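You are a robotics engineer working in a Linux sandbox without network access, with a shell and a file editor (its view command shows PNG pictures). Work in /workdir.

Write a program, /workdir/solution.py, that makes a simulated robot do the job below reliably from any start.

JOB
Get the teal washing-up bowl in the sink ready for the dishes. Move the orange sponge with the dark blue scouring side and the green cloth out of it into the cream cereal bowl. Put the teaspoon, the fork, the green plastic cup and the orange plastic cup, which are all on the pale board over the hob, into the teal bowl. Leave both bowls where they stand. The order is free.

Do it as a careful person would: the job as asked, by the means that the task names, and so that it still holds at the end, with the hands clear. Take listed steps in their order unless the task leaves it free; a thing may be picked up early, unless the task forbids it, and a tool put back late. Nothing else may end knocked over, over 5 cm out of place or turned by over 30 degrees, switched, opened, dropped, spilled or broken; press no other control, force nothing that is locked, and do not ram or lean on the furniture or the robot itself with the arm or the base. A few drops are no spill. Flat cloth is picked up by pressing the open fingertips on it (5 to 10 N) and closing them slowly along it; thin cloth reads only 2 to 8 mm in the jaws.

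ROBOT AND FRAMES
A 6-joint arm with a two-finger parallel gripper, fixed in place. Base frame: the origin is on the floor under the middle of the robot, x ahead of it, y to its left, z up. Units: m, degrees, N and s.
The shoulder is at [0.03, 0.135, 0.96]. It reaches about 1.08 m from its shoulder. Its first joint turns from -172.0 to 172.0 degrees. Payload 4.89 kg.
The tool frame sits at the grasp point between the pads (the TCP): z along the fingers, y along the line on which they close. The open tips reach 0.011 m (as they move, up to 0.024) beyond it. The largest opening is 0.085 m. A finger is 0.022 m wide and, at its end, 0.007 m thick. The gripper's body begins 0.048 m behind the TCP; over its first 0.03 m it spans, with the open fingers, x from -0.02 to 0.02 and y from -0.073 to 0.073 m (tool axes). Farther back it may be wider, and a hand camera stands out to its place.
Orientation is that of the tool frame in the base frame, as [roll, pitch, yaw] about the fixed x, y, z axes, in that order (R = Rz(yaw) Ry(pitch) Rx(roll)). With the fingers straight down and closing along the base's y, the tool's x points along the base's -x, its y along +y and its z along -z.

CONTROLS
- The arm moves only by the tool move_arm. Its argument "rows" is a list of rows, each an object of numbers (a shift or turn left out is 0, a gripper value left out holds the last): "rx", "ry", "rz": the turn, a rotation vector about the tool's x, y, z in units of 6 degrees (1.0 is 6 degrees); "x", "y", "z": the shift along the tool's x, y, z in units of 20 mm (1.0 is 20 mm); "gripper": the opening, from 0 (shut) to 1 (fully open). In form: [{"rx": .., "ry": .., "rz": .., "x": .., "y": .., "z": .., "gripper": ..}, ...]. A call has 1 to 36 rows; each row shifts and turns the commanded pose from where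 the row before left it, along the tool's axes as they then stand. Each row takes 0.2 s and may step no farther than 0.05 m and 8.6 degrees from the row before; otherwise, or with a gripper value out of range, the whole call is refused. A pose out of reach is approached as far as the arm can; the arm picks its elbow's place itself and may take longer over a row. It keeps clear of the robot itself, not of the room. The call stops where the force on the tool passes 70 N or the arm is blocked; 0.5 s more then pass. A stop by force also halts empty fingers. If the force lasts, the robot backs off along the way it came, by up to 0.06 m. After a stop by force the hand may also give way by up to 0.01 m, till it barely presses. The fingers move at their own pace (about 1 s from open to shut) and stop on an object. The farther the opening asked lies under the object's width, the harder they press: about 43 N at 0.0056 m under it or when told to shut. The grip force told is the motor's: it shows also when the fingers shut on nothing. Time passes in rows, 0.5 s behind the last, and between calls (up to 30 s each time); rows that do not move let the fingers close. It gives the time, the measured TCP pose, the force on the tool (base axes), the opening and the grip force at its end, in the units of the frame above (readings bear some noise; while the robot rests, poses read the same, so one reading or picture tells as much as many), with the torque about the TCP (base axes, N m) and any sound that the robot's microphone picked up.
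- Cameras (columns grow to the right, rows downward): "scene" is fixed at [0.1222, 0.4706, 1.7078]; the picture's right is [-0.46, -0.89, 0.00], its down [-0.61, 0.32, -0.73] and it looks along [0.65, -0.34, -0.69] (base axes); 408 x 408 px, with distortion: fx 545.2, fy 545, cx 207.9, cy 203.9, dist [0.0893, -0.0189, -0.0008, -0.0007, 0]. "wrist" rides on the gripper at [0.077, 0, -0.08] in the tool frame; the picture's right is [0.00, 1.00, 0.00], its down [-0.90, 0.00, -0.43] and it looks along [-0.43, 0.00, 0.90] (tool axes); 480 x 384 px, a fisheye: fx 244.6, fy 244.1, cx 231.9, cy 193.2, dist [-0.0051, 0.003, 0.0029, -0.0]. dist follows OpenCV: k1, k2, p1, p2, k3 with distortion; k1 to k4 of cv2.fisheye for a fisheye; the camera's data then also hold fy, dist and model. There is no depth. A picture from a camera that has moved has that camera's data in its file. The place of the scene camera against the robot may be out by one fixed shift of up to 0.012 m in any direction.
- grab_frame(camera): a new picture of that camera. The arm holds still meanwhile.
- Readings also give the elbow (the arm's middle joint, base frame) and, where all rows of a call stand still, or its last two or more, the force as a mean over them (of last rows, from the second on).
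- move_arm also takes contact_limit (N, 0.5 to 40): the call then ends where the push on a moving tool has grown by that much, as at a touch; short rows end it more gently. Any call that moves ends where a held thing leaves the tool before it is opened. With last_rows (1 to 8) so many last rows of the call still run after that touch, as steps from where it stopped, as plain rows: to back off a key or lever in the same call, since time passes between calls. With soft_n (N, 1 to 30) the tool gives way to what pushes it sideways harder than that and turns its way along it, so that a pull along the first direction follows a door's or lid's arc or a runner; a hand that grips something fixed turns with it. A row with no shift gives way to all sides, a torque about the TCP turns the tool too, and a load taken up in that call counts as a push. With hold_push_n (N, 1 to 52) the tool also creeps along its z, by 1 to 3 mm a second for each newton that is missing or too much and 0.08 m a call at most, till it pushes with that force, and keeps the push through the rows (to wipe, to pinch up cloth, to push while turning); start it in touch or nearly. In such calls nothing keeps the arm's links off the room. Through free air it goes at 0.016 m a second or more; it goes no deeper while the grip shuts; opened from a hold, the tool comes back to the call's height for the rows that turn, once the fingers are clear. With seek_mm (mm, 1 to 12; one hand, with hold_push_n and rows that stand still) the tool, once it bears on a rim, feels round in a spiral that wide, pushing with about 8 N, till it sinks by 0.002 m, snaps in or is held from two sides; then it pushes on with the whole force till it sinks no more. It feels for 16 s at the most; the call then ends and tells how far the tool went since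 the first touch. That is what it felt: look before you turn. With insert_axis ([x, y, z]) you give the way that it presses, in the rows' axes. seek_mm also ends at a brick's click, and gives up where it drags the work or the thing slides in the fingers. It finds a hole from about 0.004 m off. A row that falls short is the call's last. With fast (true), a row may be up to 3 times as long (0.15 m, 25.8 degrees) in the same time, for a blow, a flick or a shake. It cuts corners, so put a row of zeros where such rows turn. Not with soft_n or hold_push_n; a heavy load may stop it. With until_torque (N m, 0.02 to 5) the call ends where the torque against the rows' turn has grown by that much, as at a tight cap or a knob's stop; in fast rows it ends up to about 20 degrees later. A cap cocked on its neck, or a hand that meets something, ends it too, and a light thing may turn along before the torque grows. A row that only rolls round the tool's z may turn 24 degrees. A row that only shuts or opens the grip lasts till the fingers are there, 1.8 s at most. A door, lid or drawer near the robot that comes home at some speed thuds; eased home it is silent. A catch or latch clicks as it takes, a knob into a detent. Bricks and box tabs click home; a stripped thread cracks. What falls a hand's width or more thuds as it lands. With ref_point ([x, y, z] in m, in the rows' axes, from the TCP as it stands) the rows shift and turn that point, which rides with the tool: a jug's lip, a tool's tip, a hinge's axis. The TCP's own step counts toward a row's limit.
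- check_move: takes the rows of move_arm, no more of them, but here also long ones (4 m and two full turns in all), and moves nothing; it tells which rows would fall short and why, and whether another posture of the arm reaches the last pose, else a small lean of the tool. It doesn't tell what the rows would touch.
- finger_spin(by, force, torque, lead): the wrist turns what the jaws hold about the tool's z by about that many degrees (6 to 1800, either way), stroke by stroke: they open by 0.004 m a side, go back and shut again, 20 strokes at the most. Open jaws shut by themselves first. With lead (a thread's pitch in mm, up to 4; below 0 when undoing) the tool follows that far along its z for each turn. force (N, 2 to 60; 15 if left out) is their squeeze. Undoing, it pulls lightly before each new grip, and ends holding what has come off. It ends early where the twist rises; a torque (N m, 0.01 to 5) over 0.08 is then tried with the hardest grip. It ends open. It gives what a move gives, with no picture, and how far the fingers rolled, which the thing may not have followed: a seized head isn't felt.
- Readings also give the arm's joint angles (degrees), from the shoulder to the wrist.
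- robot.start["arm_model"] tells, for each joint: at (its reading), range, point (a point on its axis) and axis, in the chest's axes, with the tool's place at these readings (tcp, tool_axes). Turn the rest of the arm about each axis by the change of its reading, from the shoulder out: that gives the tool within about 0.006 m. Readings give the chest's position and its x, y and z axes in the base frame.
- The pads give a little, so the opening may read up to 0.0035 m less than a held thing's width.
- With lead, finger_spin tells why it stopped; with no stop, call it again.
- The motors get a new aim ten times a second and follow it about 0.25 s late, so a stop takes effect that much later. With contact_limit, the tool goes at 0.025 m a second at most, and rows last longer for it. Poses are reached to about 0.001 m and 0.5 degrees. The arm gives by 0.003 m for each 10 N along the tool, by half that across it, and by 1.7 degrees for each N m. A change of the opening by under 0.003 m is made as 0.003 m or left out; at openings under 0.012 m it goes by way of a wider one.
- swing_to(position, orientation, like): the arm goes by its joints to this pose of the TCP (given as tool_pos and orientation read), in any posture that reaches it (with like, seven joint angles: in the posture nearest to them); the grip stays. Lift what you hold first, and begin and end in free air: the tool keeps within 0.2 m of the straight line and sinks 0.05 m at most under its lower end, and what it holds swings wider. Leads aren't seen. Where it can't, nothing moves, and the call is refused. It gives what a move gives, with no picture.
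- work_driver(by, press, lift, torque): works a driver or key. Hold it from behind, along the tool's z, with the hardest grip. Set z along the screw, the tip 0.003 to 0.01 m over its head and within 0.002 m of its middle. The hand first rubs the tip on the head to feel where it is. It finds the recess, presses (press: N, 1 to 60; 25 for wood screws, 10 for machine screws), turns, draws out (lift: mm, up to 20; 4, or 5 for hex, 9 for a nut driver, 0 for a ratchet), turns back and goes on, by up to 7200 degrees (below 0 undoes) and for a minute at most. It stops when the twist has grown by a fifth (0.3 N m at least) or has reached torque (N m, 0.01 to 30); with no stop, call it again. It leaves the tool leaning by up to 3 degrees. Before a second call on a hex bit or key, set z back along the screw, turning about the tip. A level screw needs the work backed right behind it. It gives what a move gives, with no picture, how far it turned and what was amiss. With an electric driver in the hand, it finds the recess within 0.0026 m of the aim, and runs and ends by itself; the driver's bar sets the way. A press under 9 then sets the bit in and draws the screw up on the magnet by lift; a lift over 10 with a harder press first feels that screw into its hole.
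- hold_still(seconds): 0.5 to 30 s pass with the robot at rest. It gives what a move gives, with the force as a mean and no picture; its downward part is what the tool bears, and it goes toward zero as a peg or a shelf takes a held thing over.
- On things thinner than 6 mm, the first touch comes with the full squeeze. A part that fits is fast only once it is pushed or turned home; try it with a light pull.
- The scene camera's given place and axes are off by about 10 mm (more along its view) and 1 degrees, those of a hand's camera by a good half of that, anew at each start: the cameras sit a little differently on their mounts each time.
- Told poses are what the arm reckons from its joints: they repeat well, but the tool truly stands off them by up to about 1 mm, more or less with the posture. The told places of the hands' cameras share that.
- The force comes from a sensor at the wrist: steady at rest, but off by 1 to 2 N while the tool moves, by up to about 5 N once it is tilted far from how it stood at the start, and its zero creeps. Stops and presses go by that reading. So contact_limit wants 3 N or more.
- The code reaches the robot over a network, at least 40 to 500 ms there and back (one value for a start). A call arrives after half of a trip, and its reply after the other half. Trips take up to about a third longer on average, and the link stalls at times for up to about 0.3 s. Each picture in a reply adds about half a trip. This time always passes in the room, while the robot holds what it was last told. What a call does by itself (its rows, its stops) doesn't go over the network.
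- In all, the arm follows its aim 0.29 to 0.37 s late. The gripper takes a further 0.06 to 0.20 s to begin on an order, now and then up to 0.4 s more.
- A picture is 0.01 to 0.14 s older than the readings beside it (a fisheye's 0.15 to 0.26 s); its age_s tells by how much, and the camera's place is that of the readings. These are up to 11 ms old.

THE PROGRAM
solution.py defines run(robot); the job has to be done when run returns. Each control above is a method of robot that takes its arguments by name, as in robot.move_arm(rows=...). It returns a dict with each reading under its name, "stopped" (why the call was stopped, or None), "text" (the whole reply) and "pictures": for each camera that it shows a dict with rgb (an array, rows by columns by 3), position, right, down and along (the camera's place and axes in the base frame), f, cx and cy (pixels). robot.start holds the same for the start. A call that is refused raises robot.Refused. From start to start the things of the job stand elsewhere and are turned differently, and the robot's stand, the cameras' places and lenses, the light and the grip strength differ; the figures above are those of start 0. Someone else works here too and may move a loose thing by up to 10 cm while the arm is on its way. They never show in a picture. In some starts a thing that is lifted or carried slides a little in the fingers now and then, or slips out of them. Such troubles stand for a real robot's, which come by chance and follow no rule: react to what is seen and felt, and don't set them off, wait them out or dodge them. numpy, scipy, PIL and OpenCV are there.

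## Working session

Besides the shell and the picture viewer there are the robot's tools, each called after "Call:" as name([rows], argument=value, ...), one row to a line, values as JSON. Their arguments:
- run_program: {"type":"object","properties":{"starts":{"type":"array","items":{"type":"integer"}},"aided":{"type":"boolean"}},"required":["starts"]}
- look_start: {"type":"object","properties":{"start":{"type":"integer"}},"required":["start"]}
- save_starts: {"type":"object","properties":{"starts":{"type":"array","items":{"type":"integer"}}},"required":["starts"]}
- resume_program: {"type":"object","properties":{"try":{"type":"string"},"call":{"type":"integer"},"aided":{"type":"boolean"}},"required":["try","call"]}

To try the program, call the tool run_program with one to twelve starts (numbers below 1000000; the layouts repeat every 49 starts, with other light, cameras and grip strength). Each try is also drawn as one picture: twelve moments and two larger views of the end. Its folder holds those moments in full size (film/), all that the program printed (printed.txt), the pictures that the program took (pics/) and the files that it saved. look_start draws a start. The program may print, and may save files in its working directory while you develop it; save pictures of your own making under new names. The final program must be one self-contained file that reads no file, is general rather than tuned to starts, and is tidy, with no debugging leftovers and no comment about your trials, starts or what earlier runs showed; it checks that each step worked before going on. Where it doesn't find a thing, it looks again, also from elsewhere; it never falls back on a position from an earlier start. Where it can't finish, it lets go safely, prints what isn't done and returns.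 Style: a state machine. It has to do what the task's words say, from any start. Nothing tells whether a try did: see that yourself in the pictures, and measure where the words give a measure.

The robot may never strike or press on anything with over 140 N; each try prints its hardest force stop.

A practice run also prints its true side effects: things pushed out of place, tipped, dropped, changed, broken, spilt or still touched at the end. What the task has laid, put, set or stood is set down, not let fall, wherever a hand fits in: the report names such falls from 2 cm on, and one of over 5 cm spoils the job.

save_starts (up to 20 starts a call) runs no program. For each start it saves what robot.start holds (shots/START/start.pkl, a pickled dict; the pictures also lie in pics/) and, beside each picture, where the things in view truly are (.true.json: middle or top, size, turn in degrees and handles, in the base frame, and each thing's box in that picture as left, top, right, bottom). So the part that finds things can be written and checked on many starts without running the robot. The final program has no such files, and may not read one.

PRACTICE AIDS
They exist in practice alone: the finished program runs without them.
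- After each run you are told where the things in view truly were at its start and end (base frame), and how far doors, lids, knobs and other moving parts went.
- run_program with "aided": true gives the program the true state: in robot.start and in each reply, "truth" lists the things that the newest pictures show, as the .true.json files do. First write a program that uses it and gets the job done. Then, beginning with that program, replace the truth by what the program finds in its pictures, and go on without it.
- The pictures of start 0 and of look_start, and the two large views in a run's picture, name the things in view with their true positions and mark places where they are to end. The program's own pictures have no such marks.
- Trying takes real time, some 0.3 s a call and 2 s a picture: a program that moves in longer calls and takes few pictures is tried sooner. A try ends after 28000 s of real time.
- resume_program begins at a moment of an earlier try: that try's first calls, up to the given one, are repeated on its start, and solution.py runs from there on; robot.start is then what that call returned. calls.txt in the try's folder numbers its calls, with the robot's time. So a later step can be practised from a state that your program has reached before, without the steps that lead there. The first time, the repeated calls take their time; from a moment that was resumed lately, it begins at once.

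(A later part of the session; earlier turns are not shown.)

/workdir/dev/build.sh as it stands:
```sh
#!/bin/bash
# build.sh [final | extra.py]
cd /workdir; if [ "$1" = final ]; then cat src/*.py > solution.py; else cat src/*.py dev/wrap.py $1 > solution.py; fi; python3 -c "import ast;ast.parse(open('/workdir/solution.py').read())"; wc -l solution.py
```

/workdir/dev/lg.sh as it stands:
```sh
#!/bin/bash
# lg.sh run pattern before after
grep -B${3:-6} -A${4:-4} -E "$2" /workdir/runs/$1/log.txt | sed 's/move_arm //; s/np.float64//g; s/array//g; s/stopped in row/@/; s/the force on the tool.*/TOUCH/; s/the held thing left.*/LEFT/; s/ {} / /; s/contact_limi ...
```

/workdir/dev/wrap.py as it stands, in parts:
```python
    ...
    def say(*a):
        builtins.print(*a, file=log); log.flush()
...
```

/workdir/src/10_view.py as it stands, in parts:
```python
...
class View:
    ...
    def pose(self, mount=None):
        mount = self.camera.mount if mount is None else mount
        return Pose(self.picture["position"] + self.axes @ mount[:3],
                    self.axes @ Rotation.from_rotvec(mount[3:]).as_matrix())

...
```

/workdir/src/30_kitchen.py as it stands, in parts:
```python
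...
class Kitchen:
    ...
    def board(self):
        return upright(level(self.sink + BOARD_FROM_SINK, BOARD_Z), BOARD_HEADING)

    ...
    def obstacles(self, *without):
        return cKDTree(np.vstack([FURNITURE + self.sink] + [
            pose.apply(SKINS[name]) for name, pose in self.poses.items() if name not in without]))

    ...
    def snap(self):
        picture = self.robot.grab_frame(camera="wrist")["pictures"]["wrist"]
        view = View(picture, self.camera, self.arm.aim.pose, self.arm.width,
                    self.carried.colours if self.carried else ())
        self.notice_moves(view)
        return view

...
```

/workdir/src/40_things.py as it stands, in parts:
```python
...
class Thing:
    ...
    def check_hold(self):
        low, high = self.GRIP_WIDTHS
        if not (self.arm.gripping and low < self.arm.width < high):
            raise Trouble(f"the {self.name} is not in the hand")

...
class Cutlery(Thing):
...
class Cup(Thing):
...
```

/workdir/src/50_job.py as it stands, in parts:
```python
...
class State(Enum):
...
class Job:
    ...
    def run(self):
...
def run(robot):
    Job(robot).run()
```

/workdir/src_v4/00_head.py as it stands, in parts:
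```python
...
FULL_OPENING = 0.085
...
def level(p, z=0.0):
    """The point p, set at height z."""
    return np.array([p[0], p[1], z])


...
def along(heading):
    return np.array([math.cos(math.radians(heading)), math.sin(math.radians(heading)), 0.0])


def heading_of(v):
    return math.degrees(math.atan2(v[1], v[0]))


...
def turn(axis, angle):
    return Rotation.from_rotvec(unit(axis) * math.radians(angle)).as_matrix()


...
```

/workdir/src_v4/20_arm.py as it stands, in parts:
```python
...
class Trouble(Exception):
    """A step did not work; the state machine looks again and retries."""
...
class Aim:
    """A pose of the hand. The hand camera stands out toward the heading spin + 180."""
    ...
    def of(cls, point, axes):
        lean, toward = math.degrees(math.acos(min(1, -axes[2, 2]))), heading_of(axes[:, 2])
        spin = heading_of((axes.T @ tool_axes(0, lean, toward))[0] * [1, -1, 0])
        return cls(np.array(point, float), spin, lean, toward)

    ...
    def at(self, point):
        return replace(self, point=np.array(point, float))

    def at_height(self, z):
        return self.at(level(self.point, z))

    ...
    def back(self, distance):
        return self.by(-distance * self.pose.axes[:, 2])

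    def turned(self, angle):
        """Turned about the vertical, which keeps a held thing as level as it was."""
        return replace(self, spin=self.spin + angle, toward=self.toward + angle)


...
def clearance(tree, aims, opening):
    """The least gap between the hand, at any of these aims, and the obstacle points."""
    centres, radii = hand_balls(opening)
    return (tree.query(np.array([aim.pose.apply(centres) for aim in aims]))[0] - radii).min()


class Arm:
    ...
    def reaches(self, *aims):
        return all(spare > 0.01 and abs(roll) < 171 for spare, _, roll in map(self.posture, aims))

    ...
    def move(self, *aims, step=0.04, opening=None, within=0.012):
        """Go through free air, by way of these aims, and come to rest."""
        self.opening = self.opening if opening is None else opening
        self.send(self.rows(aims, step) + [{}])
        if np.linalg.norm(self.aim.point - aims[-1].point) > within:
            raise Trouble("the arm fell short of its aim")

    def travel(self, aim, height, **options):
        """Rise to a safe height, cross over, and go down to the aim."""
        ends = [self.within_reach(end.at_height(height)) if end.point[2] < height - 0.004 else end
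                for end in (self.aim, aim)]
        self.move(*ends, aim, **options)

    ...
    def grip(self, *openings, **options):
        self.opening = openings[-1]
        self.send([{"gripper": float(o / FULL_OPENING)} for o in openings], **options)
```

Call:
run_program(starts=[7,8,9,12], aided=true)

```text
start 7: the program ran to its end; ended at 108 s after 58 calls; force stops 0; side effects: plastic cup was let fall 3 cm into its place; picture: runs/037_start7/film.png
truly, at the start (base frame, m): scouring sponge middle [0.895, -0.229, 0.819]; cereal bowl middle [0.721, 0.183, 0.946], turned 31.0 degrees; microfibre cloth middle [0.874, -0.138, 0.792], its own corners [[0.818, -0.074, 0.842], [0.789, -0.21, 0.805], [0.925, -0.146, 0.812], [0.947, -0.11, 0.824]], 41% lying open; teaspoon middle [0.763, 0.343, 0.919], turned 175.0 degrees; washing-up bowl middle [0.866, -0.16, 0.824], turned -87.0 degrees; fork middle [0.74, 0.42, 0.923], turned 0.0 degrees; plastic cup middle [0.923, 0.145, 0.962], turned 115.0 degrees; plastic cup middle [0.934, 0.428, 0.962], turned -83.0 degrees
truly, at the end (base frame, m): scouring sponge middle [0.895, -0.23, 0.819]; cereal bowl middle [0.721, 0.183, 0.946], turned 31.0 degrees; microfibre cloth middle [0.874, -0.139, 0.788], its own corners [[0.816, -0.075, 0.842], [0.786, -0.206, 0.803], [0.917, -0.143, 0.791], [0.95, -0.117, 0.825]], 40% lying open; teaspoon middle [0.763, 0.343, 0.919], turned 175.0 degrees; washing-up bowl middle [0.866, -0.161, 0.824], turned -87.0 degrees; fork middle [0.74, 0.42, 0.923], turned 0.0 degrees; plastic cup middle [0.917, -0.16, 0.843], turned 93.0 degrees; plastic cup middle [0.834, -0.162, 0.811], turned -91.0 degrees; hob cover board middle [0.787, 0.279,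 0.906], turned -93.0 degrees
truly, parts that move: flame guard turns from 0 (shut) to 94 (open) degrees: 94 at the start, 94 to 94 on the way, 94 at the end; rear ring knob turns from 0 (shut) to 150 (open) degrees: 0 at the start, 0 to 0 on the way, 0 at the end; large ring knob turns from 0 (shut) to 150 (open) degrees: 0 at the start, 0 to 0 on the way, 0 at the end; folding leaf turns from 0 (shut) to 165 (open) degrees: -0 at the start, -0 to -0 on the way, -0 at the end; sink plug's pull ring turns from 0 (shut) to 180 (open) degrees: -0 at the start, -0 to -0 on the way, -0 at the end; worktop lid turns from 0 (shut) to 97 (open) degrees: 97 at the start, 97 to 97 on the way, 97 at the end; tap spout turns from 0 (shut) to 90 (open) degrees: 0 at the start, 0 to 0 on the way, 0 at the end; hot tap turns from 0 (shut) to 120 (open) degrees: 0 at the start, 0 to 0 on the way, 0 at the end
LIFT: the arm fell short of its aim
VERIFY: the green cup is not seen in its bowl
The job is done.

start 8: the program ran to its end; ended at 110 s after 65 calls; force stops 0; side effects: none; picture: runs/037_start8/film.png
truly, at the start (base frame, m): scouring sponge middle [0.845, -0.229, 0.819]; cereal bowl middle [0.67, 0.189, 0.946], turned -16.0 degrees; microfibre cloth middle [0.824, -0.138, 0.792], its own corners [[0.768, -0.074, 0.842], [0.739, -0.21, 0.805], [0.875, -0.146, 0.812], [0.897, -0.11, 0.824]], 41% lying open; teaspoon middle [0.717, 0.326, 0.919], turned 14.0 degrees; washing-up bowl middle [0.816, -0.161, 0.824], turned -87.0 degrees; fork middle [0.664, 0.396, 0.923], turned -175.0 degrees; plastic cup middle [0.855, 0.146, 0.962], turned -141.0 degrees; plastic cup middle [0.861, 0.422, 0.962], turned -71.0 degrees
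truly, at the end (base frame, m): scouring sponge middle [0.844, -0.228, 0.819]; cereal bowl middle [0.67, 0.189, 0.946], turned -16.0 degrees; microfibre cloth middle [0.823, -0.139, 0.788], its own corners [[0.761, -0.078, 0.841], [0.737, -0.208, 0.808], [0.873, -0.147, 0.796], [0.9, -0.114, 0.826]], 41% lying open; teaspoon middle [0.717, 0.326, 0.919], turned 14.0 degrees; washing-up bowl middle [0.816, -0.161, 0.824], turned -87.0 degrees; fork middle [0.664, 0.396, 0.923], turned -175.0 degrees; plastic cup middle [0.767, -0.15, 0.837], turned -164.0 degrees; plastic cup middle [0.843, -0.172, 0.838], turned -103.0 degrees; hob cover board middle [0.737, 0.279, 0.906], turned -93.0 degrees
truly, parts that move: flame guard turns from 0 (shut) to 94 (open) degrees: 94 at the start, 94 to 94 on the way, 94 at the end; rear ring knob turns from 0 (shut) to 150 (open) degrees: 0 at the start, 0 to 0 on the way, 0 at the end; front ring knob turns from 0 (shut) to 150 (open) degrees: 0 at the start, 0 to 0 on the way, 0 at the end; large ring knob turns from 0 (shut) to 150 (open) degrees: 0 at the start, 0 to 0 on the way, 0 at the end; folding leaf turns from 0 (shut) to 165 (open) degrees: -0 at the start, -0 to -0 on the way, -0 at the end; sink plug's pull ring turns from 0 (shut) to 180 (open) degrees: -0 at the start, -0 to -0 on the way, -0 at the end; worktop lid turns from 0 (shut) to 97 (open) degrees: 97 at the start, 97 to 97 on the way, 97 at the end; tap spout turns from 0 (shut) to 90 (open) degrees: 0 at the start, 0 to 0 on the way, 0 at the end
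LIFT: the arm fell short of its aim
The job is done.

start 9: the program ran to its end; ended at 151 s after 82 calls; force stops 0; side effects: none; picture: runs/037_start9/film.png
truly, at the start (base frame, m): scouring sponge middle [0.845, -0.229, 0.819]; cereal bowl middle [0.683, 0.156, 0.946], turned 10.0 degrees; microfibre cloth middle [0.824, -0.138, 0.792], its own corners [[0.768, -0.074, 0.842], [0.739, -0.21, 0.805], [0.875, -0.146, 0.812], [0.897, -0.11, 0.824]], 41% lying open; teaspoon middle [0.641, 0.303, 0.919], turned -167.0 degrees; washing-up bowl middle [0.816, -0.161, 0.824], turned -87.0 degrees; fork middle [0.747, 0.377, 0.923], turned -92.0 degrees; plastic cup middle [0.868, 0.121, 0.962], turned -2.0 degrees; plastic cup middle [0.88, 0.422, 0.962], turned 43.0 degrees
truly, at the end (base frame, m): scouring sponge middle [0.814, -0.234, 0.819]; cereal bowl middle [0.683, 0.156, 0.946], turned 10.0 degrees; microfibre cloth middle [0.796, -0.142, 0.791], its own corners [[0.739, -0.081, 0.844], [0.714, -0.207, 0.821], [0.833, -0.153, 0.811], [0.877, -0.114, 0.82]], 41% lying open; teaspoon middle [0.641, 0.303, 0.919], turned -167.0 degrees; washing-up bowl middle [0.796, -0.163, 0.824], turned -87.0 degrees; fork middle [0.747, 0.377, 0.923], turned -92.0 degrees; plastic cup middle [0.86, -0.162, 0.864], turned -31.0 degrees; plastic cup middle [0.767, -0.171, 0.817], turned 12.0 degrees
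truly, parts that move: flame guard turns from 0 (shut) to 94 (open) degrees: 94 at the start, 94 to 94 on the way, 94 at the end; rear ring knob turns from 0 (shut) to 150 (open) degrees: 0 at the start, 0 to 0 on the way, 0 at the end; front ring knob turns from 0 (shut) to 150 (open) degrees: 0 at the start, 0 to 0 on the way, 0 at the end; folding leaf turns from 0 (shut) to 165 (open) degrees: -0 at the start, -0 to -0 on the way, -0 at the end; large ring knob turns from 0 (shut) to 150 (open) degrees: 0 at the start, 0 to 0 on the way, 0 at the end; tap spout turns from 0 (shut) to 90 (open) degrees: 0 at the start, 0 to 0 on the way, 0 at the end; sink plug's pull ring turns from 0 (shut) to 180 (open) degrees: -0 at the start, -0 to -0 on the way, -0 at the end; worktop lid turns from 0 (shut) to 97 (open) degrees: 97 at the start, 97 to 97 on the way, 97 at the end
LIFT: the arm fell short of its aim
VERIFY: the green cup is not seen in its bowl
VERIFY: the green cup is not seen in its bowl
VERIFY: the green cup is not seen in its bowl
VERIFY: the green cup is not seen in its bowl
VERIFY: the green cup is not seen in its bowl
Not done, not seen in its bowl: green cup.

start 12: the program ran to its end; ended at 108 s after 50 calls; force stops 0; side effects: none; picture: runs/037_start12/film.png
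truly, at the start (base frame, m): scouring sponge middle [0.895, -0.229, 0.819]; cereal bowl middle [0.741, 0.193, 0.946], turned 78.0 degrees; microfibre cloth middle [0.874, -0.138, 0.792], its own corners [[0.818, -0.074, 0.842], [0.789, -0.21, 0.805], [0.925, -0.146, 0.812], [0.947, -0.11, 0.824]], 41% lying open; teaspoon middle [0.722, 0.335, 0.919], turned -9.0 degrees; washing-up bowl middle [0.866, -0.16, 0.824], turned -87.0 degrees; fork middle [0.74, 0.42, 0.923], turned 0.0 degrees; plastic cup middle [0.925, 0.127, 0.962], turned 141.0 degrees; plastic cup middle [0.92, 0.403, 0.962], turned -122.0 degrees
truly, at the end (base frame, m): scouring sponge middle [0.895, -0.23, 0.819]; cereal bowl middle [0.741, 0.193, 0.946], turned 78.0 degrees; microfibre cloth middle [0.873, -0.139, 0.788], its own corners [[0.812, -0.078, 0.84], [0.787, -0.208, 0.807], [0.922, -0.147, 0.796], [0.95, -0.114, 0.826]], 41% lying open; teaspoon middle [0.722, 0.335, 0.919], turned -9.0 degrees; washing-up bowl middle [0.866, -0.16, 0.824], turned -87.0 degrees; fork middle [0.74, 0.42, 0.923], turned 0.0 degrees; plastic cup middle [0.813, -0.15, 0.836], turned 126.0 degrees; plastic cup middle [0.893, -0.171, 0.838], turned -158.0 degrees
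truly, parts that move: flame guard turns from 0 (shut) to 94 (open) degrees: 94 at the start, 94 to 94 on the way, 94 at the end; rear ring knob turns from 0 (shut) to 150 (open) degrees: 0 at the start, 0 to 0 on the way, 0 at the end; front ring knob turns from 0 (shut) to 150 (open) degrees: 0 at the start, 0 to 0 on the way, 0 at the end; large ring knob turns from 0 (shut) to 150 (open) degrees: 0 at the start, 0 to 0 on the way, 0 at the end; folding leaf turns from 0 (shut) to 165 (open) degrees: -0 at the start, -0 to -0 on the way, -0 at the end; sink plug's pull ring turns from 0 (shut) to 180 (open) degrees: -0 at the start, -0 to -0 on the way, -0 at the end; worktop lid turns from 0 (shut) to 97 (open) degrees: 97 at the start, 97 to 97 on the way, 97 at the end; tap spout turns from 0 (shut) to 90 (open) degrees: 0 at the start, 0 to 0 on the way, 0 at the end
LIFT: the arm fell short of its aim
The job is done.
```

```bash
cd /workdir; cat > dev/x8.py <<'E'

def experiment(job):
    k, arm = job.kitchen, job.arm
    V = int(os.getcwd().split('start')[-1]) % 4
    old = Cup.lift; n = []
    def lift(self):
        old(self)
        if self.name == 'green cup' and not n:
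            n.append(1); a = self.grip_aim
            p = level(k.board.centre + [-0.02, 0.08, 0], 1.06)
            a = a.turned((0, 50, -50, 20)[V])
            arm.travel(a.at(p), 1.1)
            b = Aim(level(p, 0.985), a.spin, a.lean - 55, a.toward)
            b = Aim.of(b.point, b.pose.axes)
            arm.move(b.at(p), b, step=0.01); arm.grip(FULL_OPENING); arm.move(b.back(0.08))
            raise Trouble('staged drop')
    Cup.lift = lift
    job.run()
E
dev/build.sh dev/x8.py
```

```text
1613 solution.py
```

Call:
run_program(starts=[7,8,9,42], aided=true)

```text
start 7: the program ran to its end; ended at 366 s after 164 calls; force stops 0; side effects: none; picture: runs/038_start7/film.png
truly, at the start (base frame, m): scouring sponge middle [0.895, -0.229, 0.819]; cereal bowl middle [0.721, 0.183, 0.946], turned 31.0 degrees; microfibre cloth middle [0.874, -0.138, 0.792], its own corners [[0.818, -0.074, 0.842], [0.789, -0.21, 0.805], [0.925, -0.146, 0.812], [0.947, -0.11, 0.824]], 41% lying open; teaspoon middle [0.763, 0.343, 0.919], turned 175.0 degrees; washing-up bowl middle [0.866, -0.16, 0.824], turned -87.0 degrees; fork middle [0.74, 0.42, 0.923], turned 0.0 degrees; plastic cup middle [0.923, 0.145, 0.962], turned 115.0 degrees; plastic cup middle [0.934, 0.428, 0.962], turned -83.0 degrees
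truly, at the end (base frame, m): scouring sponge middle [0.715, 0.155, 0.973]; cereal bowl middle [0.721, 0.186, 0.946], turned 30.0 degrees; microfibre cloth middle [0.728, 0.221, 0.96], its own corners [[0.701, 0.186, 0.923], [0.703, 0.168, 0.923], [0.762, 0.202, 0.934], [0.707, 0.263, 0.918]], 24% lying open; teaspoon middle [0.868, -0.158, 0.781], turned -78.0 degrees; washing-up bowl middle [0.866, -0.161, 0.824], turned -87.0 degrees; fork middle [0.867, -0.159, 0.818], turned -75.0 degrees; plastic cup middle [0.82, -0.173, 0.824], turned 114.0 degrees; plastic cup middle [0.914, -0.146, 0.824], turned -120.0 degrees; hob cover board middle [0.787, 0.279, 0.906], turned -93.0 degrees
truly, parts that move: flame guard turns from 0 (shut) to 94 (open) degrees: 94 at the start, 94 to 94 on the way, 94 at the end; rear ring knob turns from 0 (shut) to 150 (open) degrees: 0 at the start, 0 to 0 on the way, 0 at the end; large ring knob turns from 0 (shut) to 150 (open) degrees: 0 at the start, 0 to 0 on the way, 0 at the end; folding leaf turns from 0 (shut) to 165 (open) degrees: -0 at the start, -0 to -0 on the way, -0 at the end; sink plug's pull ring turns from 0 (shut) to 180 (open) degrees: -0 at the start, -0 to -0 on the way, -0 at the end; worktop lid turns from 0 (shut) to 97 (open) degrees: 97 at the start, 97 to 97 on the way, 97 at the end; tap spout turns from 0 (shut) to 90 (open) degrees: 0 at the start, 0 to 0 on the way, 0 at the end; hot tap turns from 0 (shut) to 120 (open) degrees: 0 at the start, 0 to 0 on the way, 0 at the end
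LIFT: stopped in row 8: the held thing left the tool; the commanded po
LIFT: the arm fell short of its aim
The job is done.

start 8: the program ran to its end; ended at 361 s after 178 calls; force stops 0; side effects: none; picture: runs/038_start8/film.png
truly, at the start (base frame, m): scouring sponge middle [0.845, -0.229, 0.819]; cereal bowl middle [0.67, 0.189, 0.946], turned -16.0 degrees; microfibre cloth middle [0.824, -0.138, 0.792], its own corners [[0.768, -0.074, 0.842], [0.739, -0.21, 0.805], [0.875, -0.146, 0.812], [0.897, -0.11, 0.824]], 41% lying open; teaspoon middle [0.717, 0.326, 0.919], turned 14.0 degrees; washing-up bowl middle [0.816, -0.161, 0.824], turned -87.0 degrees; fork middle [0.664, 0.396, 0.923], turned -175.0 degrees; plastic cup middle [0.855, 0.146, 0.962], turned -141.0 degrees; plastic cup middle [0.861, 0.422, 0.962], turned -71.0 degrees
truly, at the end (base frame, m): scouring sponge middle [0.667, 0.164, 0.974]; cereal bowl middle [0.671, 0.198, 0.946], turned -16.0 degrees; microfibre cloth middle [0.678, 0.225, 0.965], its own corners [[0.657, 0.234, 0.929], [0.653, 0.184, 0.923], [0.708, 0.216, 0.932], [0.675, 0.25, 0.94]], 19% lying open; washing-up bowl middle [0.817, -0.164, 0.824], turned -87.0 degrees; fork middle [0.815, -0.162, 0.817], turned 100.0 degrees; plastic cup middle [0.769, -0.163, 0.824], turned -163.0 degrees; plastic cup middle [0.863, -0.15, 0.824], turned -107.0 degrees; hob cover board middle [0.737, 0.279, 0.906], turned -93.0 degrees
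truly, parts that move: flame guard turns from 0 (shut) to 94 (open) degrees: 94 at the start, 94 to 94 on the way, 94 at the end; rear ring knob turns from 0 (shut) to 150 (open) degrees: 0 at the start, 0 to 0 on the way, 0 at the end; front ring knob turns from 0 (shut) to 150 (open) degrees: 0 at the start, 0 to 0 on the way, 0 at the end; large ring knob turns from 0 (shut) to 150 (open) degrees: 0 at the start, 0 to 0 on the way, 0 at the end; folding leaf turns from 0 (shut) to 165 (open) degrees: -0 at the start, -0 to -0 on the way, -0 at the end; sink plug's pull ring turns from 0 (shut) to 180 (open) degrees: -0 at the start, -0 to -0 on the way, -0 at the end; worktop lid turns from 0 (shut) to 97 (open) degrees: 97 at the start, 97 to 97 on the way, 97 at the end; tap spout turns from 0 (shut) to 90 (open) degrees: 0 at the start, 0 to 0 on the way, 0 at the end
PLACE: stopped in row 6: the held thing left the tool; the commanded p
LIFT: stopped in row 8: the held thing left the tool; the commanded po
LIFT: the arm fell short of its aim
The job is done.

start 9: the program ran to its end; ended at 390 s after 174 calls; force stops 0; side effects: plastic cup was let fall 2 cm into its place; picture: runs/038_start9/film.png
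truly, at the start (base frame, m): scouring sponge middle [0.845, -0.229, 0.819]; cereal bowl middle [0.683, 0.156, 0.946], turned 10.0 degrees; microfibre cloth middle [0.824, -0.138, 0.792], its own corners [[0.768, -0.074, 0.842], [0.739, -0.21, 0.805], [0.875, -0.146, 0.812], [0.897, -0.11, 0.824]], 41% lying open; teaspoon middle [0.641, 0.303, 0.919], turned -167.0 degrees; washing-up bowl middle [0.816, -0.161, 0.824], turned -87.0 degrees; fork middle [0.747, 0.377, 0.923], turned -92.0 degrees; plastic cup middle [0.868, 0.121, 0.962], turned -2.0 degrees; plastic cup middle [0.88, 0.422, 0.962], turned 43.0 degrees
truly, at the end (base frame, m): scouring sponge middle [0.681, 0.128, 0.97]; cereal bowl middle [0.683, 0.157, 0.946], turned 10.0 degrees; microfibre cloth middle [0.69, 0.181, 0.971], its own corners [[0.658, 0.199, 0.942], [0.68, 0.142, 0.923], [0.708, 0.191, 0.932], [0.683, 0.206, 0.938]], 18% lying open; teaspoon middle [0.818, -0.163, 0.781], turned -81.0 degrees; washing-up bowl middle [0.818, -0.164, 0.824], turned -87.0 degrees; fork middle [0.818, -0.163, 0.818], turned 101.0 degrees; plastic cup middle [0.773, -0.176, 0.824], turned -6.0 degrees; plastic cup middle [0.86, -0.173, 0.806], turned 162.0 degrees; hob cover board middle [0.737, 0.279, 0.906], turned -93.0 degrees
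truly, parts that move: flame guard turns from 0 (shut) to 94 (open) degrees: 94 at the start, 94 to 94 on the way, 94 at the end; rear ring knob turns from 0 (shut) to 150 (open) degrees: 0 at the start, 0 to 0 on the way, 0 at the end; front ring knob turns from 0 (shut) to 150 (open) degrees: 0 at the start, 0 to 0 on the way, 0 at the end; folding leaf turns from 0 (shut) to 165 (open) degrees: -0 at the start, -0 to -0 on the way, -0 at the end; large ring knob turns from 0 (shut) to 150 (open) degrees: 0 at the start, 0 to 0 on the way, 0 at the end; tap spout turns from 0 (shut) to 90 (open) degrees: 0 at the start, 0 to 0 on the way, 0 at the end; sink plug's pull ring turns from 0 (shut) to 180 (open) degrees: -0 at the start, -0 to -0 on the way, -0 at the end; worktop lid turns from 0 (shut) to 97 (open) degrees: 97 at the start, 97 to 97 on the way, 97 at the end
GRASP: the teaspoon is no longer under the fingers
LIFT: staged drop
The job is done.

start 42: the program ran to its end; ended at 336 s after 151 calls; force stops 0; side effects: none; picture: runs/038_start42/film.png
truly, at the start (base frame, m): scouring sponge middle [0.945, -0.279, 0.819]; cereal bowl middle [0.79, 0.13, 0.946], turned -90.0 degrees; microfibre cloth middle [0.924, -0.188, 0.792], its own corners [[0.868, -0.124, 0.842], [0.839, -0.26, 0.805], [0.975, -0.196, 0.812], [0.997, -0.16, 0.824]], 41% lying open; teaspoon middle [0.809, 0.271, 0.919], turned -172.0 degrees; washing-up bowl middle [0.916, -0.211, 0.824], turned -87.0 degrees; fork middle [0.773, 0.365, 0.923], turned 175.0 degrees; plastic cup middle [0.925, 0.073, 0.962], turned -162.0 degrees; plastic cup middle [0.947, 0.296, 0.962], turned -82.0 degrees
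truly, at the end (base frame, m): scouring sponge middle [0.788, 0.107, 0.977]; cereal bowl middle [0.789, 0.138, 0.946], turned -91.0 degrees; microfibre cloth middle [0.8, 0.158, 0.963], its own corners [[0.788, 0.187, 0.944], [0.747, 0.123, 0.935], [0.817, 0.171, 0.933], [0.81, 0.179, 0.935]], 16% lying open; teaspoon middle [0.916, -0.209, 0.781], turned -80.0 degrees; washing-up bowl middle [0.916, -0.211, 0.824], turned -87.0 degrees; fork middle [0.915, -0.21, 0.817], turned 100.0 degrees; plastic cup middle [0.868, -0.211, 0.824], turned 179.0 degrees; plastic cup middle [0.965, -0.211, 0.824], turned -118.0 degrees
truly, parts that move: flame guard turns from 0 (shut) to 94 (open) degrees: 94 at the start, 94 to 94 on the way, 94 at the end; rear ring knob turns from 0 (shut) to 150 (open) degrees: 0 at the start, 0 to 0 on the way, 0 at the end; front ring knob turns from 0 (shut) to 150 (open) degrees: 0 at the start, 0 to 0 on the way, 0 at the end; large ring knob turns from 0 (shut) to 150 (open) degrees: 0 at the start, 0 to 0 on the way, 0 at the end; folding leaf turns from 0 (shut) to 165 (open) degrees: -0 at the start, -0 to -0 on the way, -0 at the end; sink plug's pull ring turns from 0 (shut) to 180 (open) degrees: -0 at the start, -0 to -0 on the way, -0 at the end; tap spout turns from 0 (shut) to 90 (open) degrees: 0 at the start, 0 to 0 on the way, 0 at the end; hot tap turns from 0 (shut) to 120 (open) degrees: 0 at the start, 0 to 0 on the way, 0 at the end
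LIFT: the arm fell short of its aim
The job is done.
```

```bash
cd /workdir; for s in 7 8; do echo == $s; grep -E "^#|spoon|fork" runs/038_start$s/log.txt | sed 's/np.float64//g; s/array//g' | cut -c1-170 | grep -v "grip\|cwd"; done; dev/lg.sh 038_start8 'PLACE:' 7 6
```

```text
== 7
1 picture 1 wrist | sponge [0.895, -0.229, 0.819]   | bowl [0.721, 0.183, 0.946] 31.0 0 | cloth [0.874, -0.138, 0.792]   | spoon [0.763, 0.343, 0.919] 175.0 0 | basin [0.
# Moving the cloth.
# Moving the sponge.
# Moving the teaspoon.
# LIFT: stopped in row 8: the held thing left the tool; the commanded pose is now the measured one
# Moving the teaspoon.
72 picture 19 wrist | spoon [0.798, 0.342, 0.919] 172.0 18
89 picture 24 wrist | spoon [0.836, -0.157, 1.004] -77.0 17
95 picture 25 wrist | spoon [0.868, -0.158, 0.781] -78.0 18
# Moving the fork.
106 picture 28 wrist | fork [0.837, -0.153, 1.007] -75.0 0
112 picture 29 wrist | fork [0.867, -0.159, 0.818] -75.0 8
# Moving the green cup.
# LIFT: the arm fell short of its aim
# Moving the orange cup.
# The job is done.
== 8
1 picture 1 wrist | sponge [0.845, -0.229, 0.819]   | bowl [0.67, 0.189, 0.946] -16.0 0 | cloth [0.824, -0.138, 0.792]   | spoon [0.717, 0.326, 0.919] 14.0 0 | basin [0.8
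# Moving the cloth.
# Moving the sponge.
# Moving the teaspoon.
68 picture 19 wrist | spoon [0.787, -0.158, 1.0] -83.0 13
74 picture 20 wrist | spoon [0.816, -0.16, 0.781] -83.0 13
# Moving the fork.
# PLACE: stopped in row 6: the held thing left the tool; the commanded pose is now the measured one
# Moving the fork.
87 picture 23 wrist | fork [0.744, 0.427, 0.923] 167.0 0 | cup [0.869, 0.424, 0.962] -66.0 0
# LIFT: stopped in row 8: the held thing left the tool; the commanded pose is now the measured one
# Moving the fork.
103 picture 28 wrist | fork [0.759, 0.418, 0.923] 162.0 0
118 picture 33 wrist | fork [0.784, -0.161, 1.007] 100.0 0
124 picture 34 wrist | fork [0.815, -0.162, 0.816] 100.0 7
# Moving the green cup.
# LIFT: the arm fell short of its aim
# Moving the orange cup.
# The job is done.
79 picture 22 wrist
80 7 {'cl': 3.0} t 176.8 [0.6619, 0.397, 0.9363] F [0.0, -0.4, 0.5] w 0.0244 0.3 @ 7: TOUCH
81 2 t 177.9 [0.6619, 0.397, 0.9383] F [-0.3, 0.4, 0.1] w 0.0244 0.0  
82 1 t 179.3 [0.6619, 0.397, 0.9383] F [-0.4, 0.4, -0.1] w 0.0076 26.6  
# grip fork [0.6619 0.397  0.9383] -174 0 -50 pose (([0.6672, 0.3978, 0.919 ]), -174)
83 8 t 181.6 [0.6615, 0.3968, 1.0181] F [0.0, 0.3, -1.0] w 0.0076 26.9  
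84 36 t 183.8 [0.6668, 0.3745, 1.1249] F [-0.2, 0.5, -0.6] w 0.0 21.6 @ 6: LEFT
# PLACE: @ 6: LEFT
# Moving the fork.
85 36 t 192.9 [0.6937, 0.1896, 1.1367] F [0.1, 0.1, -0.7] w 0.0852 0.0  
86 12 t 196.0 [0.702, 0.1362, 1.1403] F [-0.2, -0.1, -0.9] w 0.0852 0.0  
87 picture 23 wrist | fork [0.744, 0.427, 0.923] 167.0 0 | cup [0.869, 0.424, 0.962] -66.0 0
88 8 t 198.5 [0.7252, 0.3193, 1.1394] F [-0.6, -1.2, -0.4] w 0.0852 0.0  
89 picture 24 wrist
```

View /workdir/runs/038_start8/film.png

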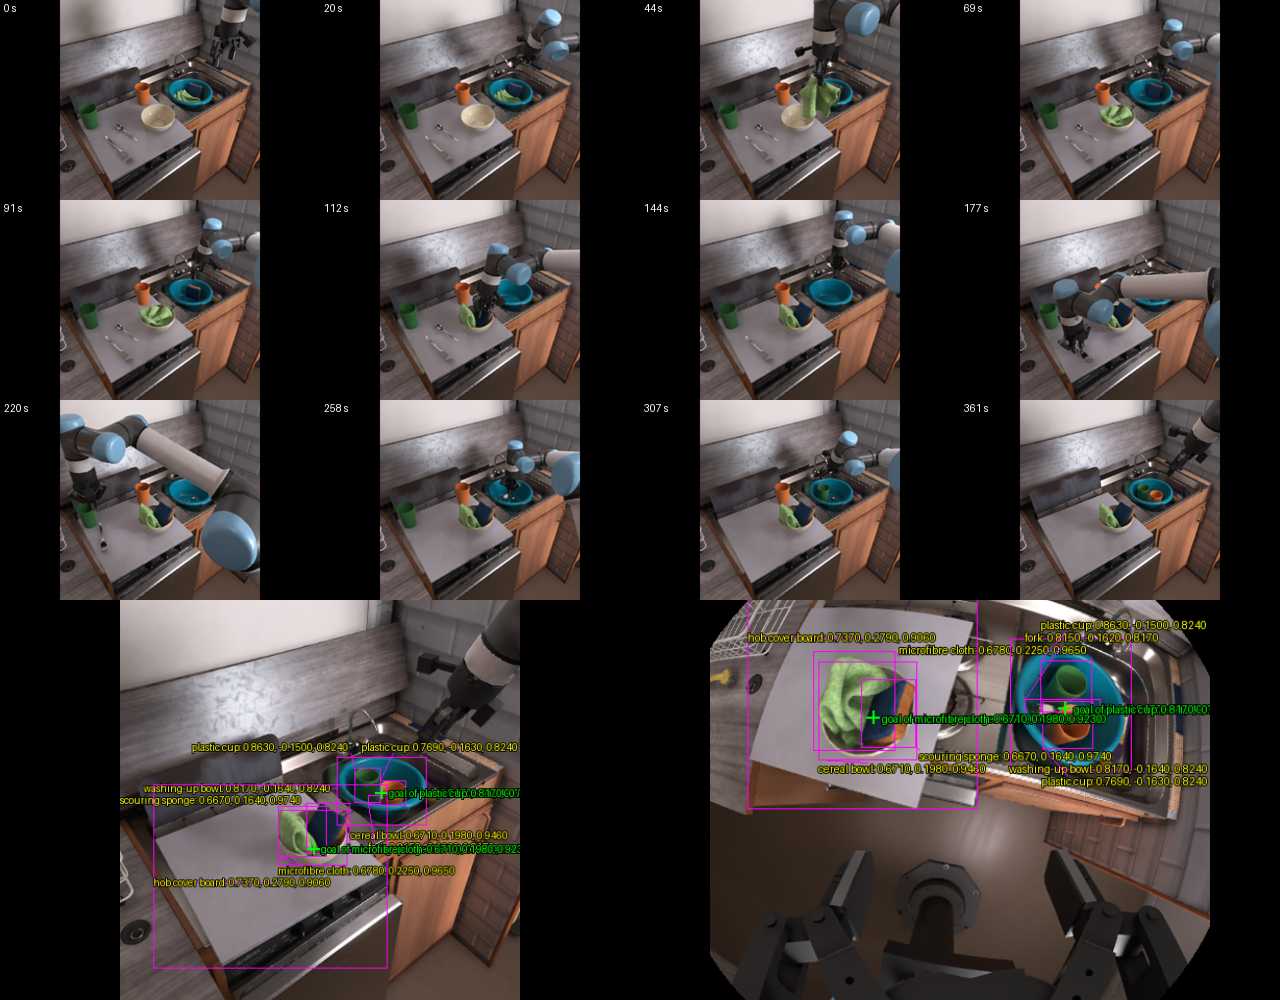

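```bash
cd /workdir; cat > dev/x9.py <<'E'

def experiment(job):
    k, arm = job.kitchen, job.arm
    S = int(os.getcwd().split('start')[-1]); rng = np.random.default_rng(S)
    T = {t.name: t for t in job.things}
    job.things = [T['teaspoon'], T['fork']]
    job.review = lambda: State.PARK
    job.park = lambda: State.DONE
    old = Cutlery.lift; n = Counter()
    def lift(self):
        old(self); self.check_hold()
        n[self.name] += 1; job.tries[self] = 1
        say('## picked', self.name, n[self.name], 'w', arm.width)
        if n[self.name] <= 4:
            a = self.grip_aim; h = heading_of(self.grip_pose.axes[:, 0])
            p = level(k.board.centre + [rng.uniform(-0.06, 0.0), rng.uniform(0.03, 0.08), 0], rng.uniform(1.03, 1.1))
            for _ in range(50):
                R = turn(along(h), rng.choice([-1, 1]) * rng.uniform(35, 60)) @ turn(along(h + 90), rng.uniform(0, 25))
                b = Aim.of(p, R @ a.pose.axes)
                if arm.reaches(b) and b.pose.axes[0, 2] > -0.3 and clearance(k.obstacles(), [b], .05) > 0.005: break
            else: b = a.at(p)
            arm.travel(b, 1.12); arm.grip(0.05); arm.move(b.at_height(1.13))
            k.snap(); say('## dropped', [(t['centre'], t.get('yaw'), t.get('tilt')) for t in job.box['truth'] if t['name'] == self.name])
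            raise Trouble('staged')
    Cutlery.lift = lift
    globals()['print'] = lambda *a: say('#', *a)
    job.run()
E
dev/build.sh dev/x9.py
```

```text
1622 solution.py
```

Call:
run_program(starts=[7,8,9,42], aided=true)

```text
start 7: the program ran to its end; ended at 344 s after 166 calls; force stops 0; side effects: fork was dropped, not set down; teaspoon was dropped, not set down; teaspoon was let fall 16 cm into its place; fork was let fall 27 cm into its place; picture: runs/039_start7/film.png
truly, at the start (base frame, m): scouring sponge middle [0.895, -0.229, 0.819]; cereal bowl middle [0.721, 0.183, 0.946], turned 31.0 degrees; microfibre cloth middle [0.874, -0.138, 0.792], its own corners [[0.818, -0.074, 0.842], [0.789, -0.21, 0.805], [0.925, -0.146, 0.812], [0.947, -0.11, 0.824]], 41% lying open; teaspoon middle [0.763, 0.343, 0.919], turned 175.0 degrees; washing-up bowl middle [0.866, -0.16, 0.824], turned -87.0 degrees; fork middle [0.74, 0.42, 0.923], turned 0.0 degrees; plastic cup middle [0.923, 0.145, 0.962], turned 115.0 degrees; plastic cup middle [0.934, 0.428, 0.962], turned -83.0 degrees
truly, at the end (base frame, m): scouring sponge middle [0.892, -0.232, 0.819]; cereal bowl middle [0.719, 0.18, 0.946], turned 31.0 degrees; microfibre cloth middle [0.872, -0.143, 0.792], its own corners [[0.811, -0.079, 0.84], [0.786, -0.21, 0.807], [0.922, -0.148, 0.815], [0.949, -0.116, 0.826]], 41% lying open; teaspoon middle [0.68, 0.506, 0.906], turned -127.0 degrees; washing-up bowl middle [0.865, -0.162, 0.824], turned -88.0 degrees; fork middle [0.814, -0.164, 0.83], turned -165.0 degrees; plastic cup middle [0.923, 0.145, 0.962], turned 115.0 degrees; plastic cup middle [0.934, 0.428, 0.962], turned -83.0 degrees; tap spout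 middle [1.04, -0.216, 0.982], turned to 0.0 degrees (shut 0.0, open 90.0); hot tap middle [1.051, -0.167, 0.876], turned to 0.0 degrees (shut 0.0, open 120.0); bottle cap middle [0.772, -0.295, 0.795], turned 80.0 degrees; washing-up liquid bottle middle [0.871, -0.313, 0.795], turned 80.0 degrees; cold tap middle [1.051, -0.269, 0.877], turned to 0.0 degrees (shut 0.0, open 120.0); spout hinge middle [1.073, -0.217, 0.879], turned to 0.0 degrees (shut 0.0, open 88.0); folding leaf middle [1.129, 0.0, 1.091], turned to -0.0 degrees (shut 0.0, open 165.0); worktop lid middle [1.165, -0.003, 1.049], turned to 97.0 degrees (shut 0.0, open 97.0)
truly, parts that move: flame guard turns from 0 (shut) to 94 (open) degrees: 94 at the start, 94 to 94 on the way, 94 at the end; rear ring knob turns from 0 (shut) to 150 (open) degrees: 0 at the start, 0 to 0 on the way, 0 at the end; large ring knob turns from 0 (shut) to 150 (open) degrees: 0 at the start, 0 to 0 on the way, 0 at the end; folding leaf turns from 0 (shut) to 165 (open) degrees: -0 at the start, -0 to -0 on the way, -0 at the end; sink plug's pull ring turns from 0 (shut) to 180 (open) degrees: -0 at the start, -0 to -0 on the way, -0 at the end; worktop lid turns from 0 (shut) to 97 (open) degrees: 97 at the start, 97 to 97 on the way, 97 at the end; tap spout turns from 0 (shut) to 90 (open) degrees: 0 at the start, 0 to 0 on the way, 0 at the end; hot tap turns from 0 (shut) to 120 (open) degrees: 0 at the start, 0 to 0 on the way, 0 at the end

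start 8: the program ran to its end; ended at 420 s after 205 calls; force stops 0; side effects: teaspoon on the floor; picture: runs/039_start8/film.png
truly, at the start (base frame, m): scouring sponge middle [0.845, -0.229, 0.819]; cereal bowl middle [0.67, 0.189, 0.946], turned -16.0 degrees; microfibre cloth middle [0.824, -0.138, 0.792], its own corners [[0.768, -0.074, 0.842], [0.739, -0.21, 0.805], [0.875, -0.146, 0.812], [0.897, -0.11, 0.824]], 41% lying open; teaspoon middle [0.717, 0.326, 0.919], turned 14.0 degrees; washing-up bowl middle [0.816, -0.161, 0.824], turned -87.0 degrees; fork middle [0.664, 0.396, 0.923], turned -175.0 degrees; plastic cup middle [0.855, 0.146, 0.962], turned -141.0 degrees; plastic cup middle [0.861, 0.422, 0.962], turned -71.0 degrees
truly, at the end (base frame, m): scouring sponge middle [0.842, -0.23, 0.819]; cereal bowl middle [0.676, 0.184, 0.946], turned -24.0 degrees; microfibre cloth middle [0.822, -0.139, 0.792], its own corners [[0.766, -0.074, 0.842], [0.736, -0.209, 0.805], [0.875, -0.146, 0.803], [0.896, -0.112, 0.823]], 41% lying open; washing-up bowl middle [0.813, -0.161, 0.824], turned -88.0 degrees; fork middle [0.814, -0.16, 0.816], turned 20.0 degrees; plastic cup middle [0.855, 0.146, 0.962], turned -141.0 degrees; plastic cup middle [0.861, 0.422, 0.962], turned -71.0 degrees; tap spout middle [0.99, -0.216, 0.982], turned to 0.0 degrees (shut 0.0, open 90.0); bottle cap middle [0.722, -0.295, 0.795], turned 80.0 degrees; hot tap middle [1.0, -0.167, 0.876], turned to 0.0 degrees (shut 0.0, open 120.0); washing-up liquid bottle middle [0.82, -0.313, 0.795], turned 80.0 degrees; cold tap middle [1.0, -0.269, 0.877], turned to 0.0 degrees (shut 0.0, open 120.0); spout hinge middle [1.023, -0.217, 0.879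], turned to 0.0 degrees (shut 0.0, open 88.0); folding leaf middle [1.079, 0.0, 1.091], turned to -0.0 degrees (shut 0.0, open 165.0); worktop lid middle [1.115, -0.003, 1.049], turned to 97.0 degrees (shut 0.0, open 97.0); front ring knob middle [0.618, 0.1, 0.749], turned to 0.0 degrees (shut 0.0, open 150.0)
truly, parts that move: flame guard turns from 0 (shut) to 94 (open) degrees: 94 at the start, 94 to 94 on the way, 94 at the end; rear ring knob turns from 0 (shut) to 150 (open) degrees: 0 at the start, 0 to 0 on the way, 0 at the end; front ring knob turns from 0 (shut) to 150 (open) degrees: 0 at the start, 0 to 0 on the way, 0 at the end; large ring knob turns from 0 (shut) to 150 (open) degrees: 0 at the start, 0 to 0 on the way, 0 at the end; folding leaf turns from 0 (shut) to 165 (open) degrees: -0 at the start, -0 to -0 on the way, -0 at the end; sink plug's pull ring turns from 0 (shut) to 180 (open) degrees: -0 at the start, -0 to -0 on the way, -0 at the end; worktop lid turns from 0 (shut) to 97 (open) degrees: 97 at the start, 97 to 97 on the way, 97 at the end; tap spout turns from 0 (shut) to 90 (open) degrees: 0 at the start, 0 to 0 on the way, 0 at the end

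start 9: the program ran to its end; ended at 510 s after 237 calls; force stops 0; side effects: teaspoon was dropped, not set down; teaspoon was let fall 13 cm into its place; picture: runs/039_start9/film.png
truly, at the start (base frame, m): scouring sponge middle [0.845, -0.229, 0.819]; cereal bowl middle [0.683, 0.156, 0.946], turned 10.0 degrees; microfibre cloth middle [0.824, -0.138, 0.792], its own corners [[0.768, -0.074, 0.842], [0.739, -0.21, 0.805], [0.875, -0.146, 0.812], [0.897, -0.11, 0.824]], 41% lying open; teaspoon middle [0.641, 0.303, 0.919], turned -167.0 degrees; washing-up bowl middle [0.816, -0.161, 0.824], turned -87.0 degrees; fork middle [0.747, 0.377, 0.923], turned -92.0 degrees; plastic cup middle [0.868, 0.121, 0.962], turned -2.0 degrees; plastic cup middle [0.88, 0.422, 0.962], turned 43.0 degrees
truly, at the end (base frame, m): scouring sponge middle [0.85, -0.228, 0.819]; cereal bowl middle [0.683, 0.156, 0.946], turned 10.0 degrees; microfibre cloth middle [0.823, -0.143, 0.792], its own corners [[0.766, -0.082, 0.835], [0.744, -0.22, 0.807], [0.873, -0.138, 0.809], [0.897, -0.111, 0.824]], 39% lying open; teaspoon middle [0.841, 0.335, 0.919], turned -126.0 degrees; washing-up bowl middle [0.817, -0.164, 0.824], turned -82.0 degrees; fork middle [0.815, -0.163, 0.831], turned -81.0 degrees; plastic cup middle [0.868, 0.121, 0.962], turned -2.0 degrees; plastic cup middle [0.88, 0.422, 0.962], turned 43.0 degrees; tap spout middle [0.99, -0.216, 0.982], turned to 0.0 degrees (shut 0.0, open 90.0); bottle cap middle [0.722, -0.295, 0.795], turned 80.0 degrees; hot tap middle [1.0, -0.167, 0.876], turned to 0.0 degrees (shut 0.0, open 120.0); washing-up liquid bottle middle [0.82, -0.313, 0.795], turned 80.0 degrees; cold tap middle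 [1.0, -0.269, 0.877], turned to 0.0 degrees (shut 0.0, open 120.0); spout hinge middle [1.023, -0.217, 0.879], turned to 0.0 degrees (shut 0.0, open 88.0); folding leaf middle [1.079, 0.0, 1.091], turned to -0.0 degrees (shut 0.0, open 165.0); worktop lid middle [1.115, -0.003, 1.049], turned to 97.0 degrees (shut 0.0, open 97.0)
truly, parts that move: flame guard turns from 0 (shut) to 94 (open) degrees: 94 at the start, 94 to 94 on the way, 94 at the end; rear ring knob turns from 0 (shut) to 150 (open) degrees: 0 at the start, 0 to 0 on the way, 0 at the end; front ring knob turns from 0 (shut) to 150 (open) degrees: 0 at the start, 0 to 0 on the way, 0 at the end; folding leaf turns from 0 (shut) to 165 (open) degrees: -0 at the start, -0 to -0 on the way, -0 at the end; large ring knob turns from 0 (shut) to 150 (open) degrees: 0 at the start, 0 to 0 on the way, 0 at the end; tap spout turns from 0 (shut) to 90 (open) degrees: 0 at the start, 0 to 0 on the way, 0 at the end; sink plug's pull ring turns from 0 (shut) to 180 (open) degrees: -0 at the start, -0 to -0 on the way, -0 at the end; worktop lid turns from 0 (shut) to 97 (open) degrees: 97 at the start, 97 to 97 on the way, 97 at the end

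start 42: the program ran to its end; ended at 383 s after 179 calls; force stops 0; side effects: teaspoon was dropped, not set down; fork was dropped, not set down; teaspoon was let fall 11 cm into its place; fork was let fall 13 cm into its place; picture: runs/039_start42/film.png
truly, at the start (base frame, m): scouring sponge middle [0.945, -0.279, 0.819]; cereal bowl middle [0.79, 0.13, 0.946], turned -90.0 degrees; microfibre cloth middle [0.924, -0.188, 0.792], its own corners [[0.868, -0.124, 0.842], [0.839, -0.26, 0.805], [0.975, -0.196, 0.812], [0.997, -0.16, 0.824]], 41% lying open; teaspoon middle [0.809, 0.271, 0.919], turned -172.0 degrees; washing-up bowl middle [0.916, -0.211, 0.824], turned -87.0 degrees; fork middle [0.773, 0.365, 0.923], turned 175.0 degrees; plastic cup middle [0.925, 0.073, 0.962], turned -162.0 degrees; plastic cup middle [0.947, 0.296, 0.962], turned -82.0 degrees
truly, at the end (base frame, m): scouring sponge middle [0.945, -0.279, 0.819]; cereal bowl middle [0.788, 0.124, 0.946], turned -91.0 degrees; microfibre cloth middle [0.924, -0.188, 0.792], its own corners [[0.868, -0.124, 0.842], [0.839, -0.26, 0.805], [0.975, -0.196, 0.812], [0.997, -0.16, 0.824]], 41% lying open; teaspoon middle [0.907, 0.323, 0.919], turned 118.0 degrees; washing-up bowl middle [0.916, -0.211, 0.824], turned -87.0 degrees; fork middle [0.837, 0.236, 0.914], turned 160.0 degrees; plastic cup middle [0.925, 0.073, 0.962], turned -162.0 degrees; plastic cup middle [0.962, 0.294, 0.962], turned -76.0 degrees; hob cover board middle [0.837, 0.229, 0.906], turned -93.0 degrees; flame guard middle [1.082, 0.214, 0.978], turned to 94.0 degrees (shut 0.0, open 94.0); sink plug's pull ring middle [0.83, 0.525, 0.887], turned to -0.0 degrees (shut 0.0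, open 180.0); sink plug middle [0.84, 0.525, 0.884], turned -90.0 degrees
truly, parts that move: flame guard turns from 0 (shut) to 94 (open) degrees: 94 at the start, 94 to 94 on the way, 94 at the end; rear ring knob turns from 0 (shut) to 150 (open) degrees: 0 at the start, 0 to 0 on the way, 0 at the end; front ring knob turns from 0 (shut) to 150 (open) degrees: 0 at the start, 0 to 0 on the way, 0 at the end; large ring knob turns from 0 (shut) to 150 (open) degrees: 0 at the start, 0 to 0 on the way, 0 at the end; folding leaf turns from 0 (shut) to 165 (open) degrees: -0 at the start, -0 to -0 on the way, -0 at the end; sink plug's pull ring turns from 0 (shut) to 180 (open) degrees: -0 at the start, -0 to -0 on the way, -0 at the end; tap spout turns from 0 (shut) to 90 (open) degrees: 0 at the start, 0 to 0 on the way, 0 at the end; hot tap turns from 0 (shut) to 120 (open) degrees: 0 at the start, 0 to 0 on the way, 0 at the end
```

```bash
cd /workdir; for s in 7 8 9 42; do echo == $s; grep -E "^#|Error" runs/039_start$s/log.txt | grep -v "grip\|cwd\|Moving\|staged" | cut -c1-110; done
```

```text
== 7
## picked teaspoon 1 w 0.0065
## dropped [([0.85, 0.349, 0.92], -178.0, 176)]
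## picked teaspoon 2 w 0.0065
## dropped [([0.701, 0.463, 0.916], -103.0, 168)]
## picked fork 1 w 0.0103
## dropped [([0.727, 0.374, 0.923], 15.0, 0)]
# LIFT: stopped in row 7: the held thing left the tool; the commanded pose is now the measured one
## picked fork 2 w 0.0103
## dropped [([0.78, 0.313, 0.923], -10.0, 0)]
## picked fork 3 w 0.0091
## dropped [([0.727, 0.42, 0.923], 16.0, 0)]
## picked fork 4 w 0.0091
## dropped [([0.755, 0.277, 0.914], -3.0, 175)]
## picked fork 5 w 0.0029
# PLACE: stopped in row 29: the held thing left the tool; the commanded pose is now the measured one
# The job is done.
== 8
## picked teaspoon 1 w 0.006
## dropped [([0.623, 0.298, 0.92], -13.0, 176)]
## picked teaspoon 2 w 0.0064
## dropped [([0.648, 0.294, 0.919], 3.0, 0)]
## picked teaspoon 3 w 0.006
## dropped [([0.663, 0.339, 0.919], 5.0, 13)]
## picked teaspoon 4 w 0.006
## dropped [([0.585, 0.336, 0.92], -11.0, 176)]
# LIFT: stopped in row 7: the held thing left the tool; the commanded pose is now the measured one
## picked fork 1 w 0.0076
## dropped [([0.735, 0.352, 0.921], 177.0, 99)]
## picked fork 2 w 0.0032
## dropped [([0.69, 0.363, 0.921], -167.0, 99)]
## picked fork 3 w 0.0032
## dropped [([0.753, 0.29, 0.923], -161.0, 0)]
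## picked fork 4 w 0.008
## dropped [([0.76, 0.338, 0.923], -112.0, 0)]
## picked fork 5 w 0.0072
# The job is done.
== 9
## picked teaspoon 1 w 0.006
## dropped [([0.799, 0.352, 0.917], -159.0, 165)]
# GRASP: the teaspoon is not in the hand
# RECOVER: stopped in row 3: the held thing left the tool; the commanded pose is now the measured one
# GRASP: the teaspoon is not in the hand
# RECOVER: stopped in row 3: the held thing left the tool; the commanded pose is now the measured one
# GRASP: the teaspoon is not in the hand
# RECOVER: stopped in row 3: the held thing left the tool; the commanded pose is now the measured one
# GRASP: the teaspoon is not in the hand
# RECOVER: stopped in row 3: the held thing left the tool; the commanded pose is now the measured one
# GRASP: the teaspoon is not in the hand
# RECOVER: stopped in row 3: the held thing left the tool; the commanded pose is now the measured one
## picked fork 1 w 0.0072
## dropped [([0.723, 0.385, 0.923], -84.0, 0)]
## picked fork 2 w 0.0076
## dropped [([0.725, 0.355, 0.923], -41.0, 0)]
## picked fork 3 w 0.0072
## dropped [([0.673, 0.395, 0.914], -16.0, 175)]
# LIFT: stopped in row 6: the held thing left the tool; the commanded pose is now the measured one
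# LIFT: stopped in row 8: the held thing left the tool; the commanded pose is now the measured one
## picked fork 4 w 0.0076
## dropped [([0.693, 0.336, 0.923], -34.0, 0)]
## picked fork 5 w 0.0076
# Not done, not seen in its bowl: teaspoon.
== 42
# GRASP: the teaspoon is no longer under the fingers
## picked teaspoon 1 w 0.0064
## dropped [([0.87, 0.258, 0.919], 168.0, 0)]
## picked teaspoon 2 w 0.0061
## dropped [([0.893, 0.317, 0.918], 133.0, 177)]
## picked fork 1 w 0.0088
## dropped [([0.849, 0.301, 0.924], 156.0, 1)]
## picked fork 2 w 0.0072
## dropped [([0.844, 0.248, 0.914], 166.0, 175)]
# LIFT: stopped in row 4: the held thing left the tool; the commanded pose is now the measured one
# LIFT: stopped in row 3: the held thing left the tool; the commanded pose is now the measured one
# LIFT: stopped in row 4: the held thing left the tool; the commanded pose is now the measured one
# GRASP: the fingers did not reach the board beside the fork
# GRASP: the fork is not in the hand
# RECOVER: stopped in row 3: the held thing left the tool; the commanded pose is now the measured one
# Not done, not seen in its bowl: fork.
```

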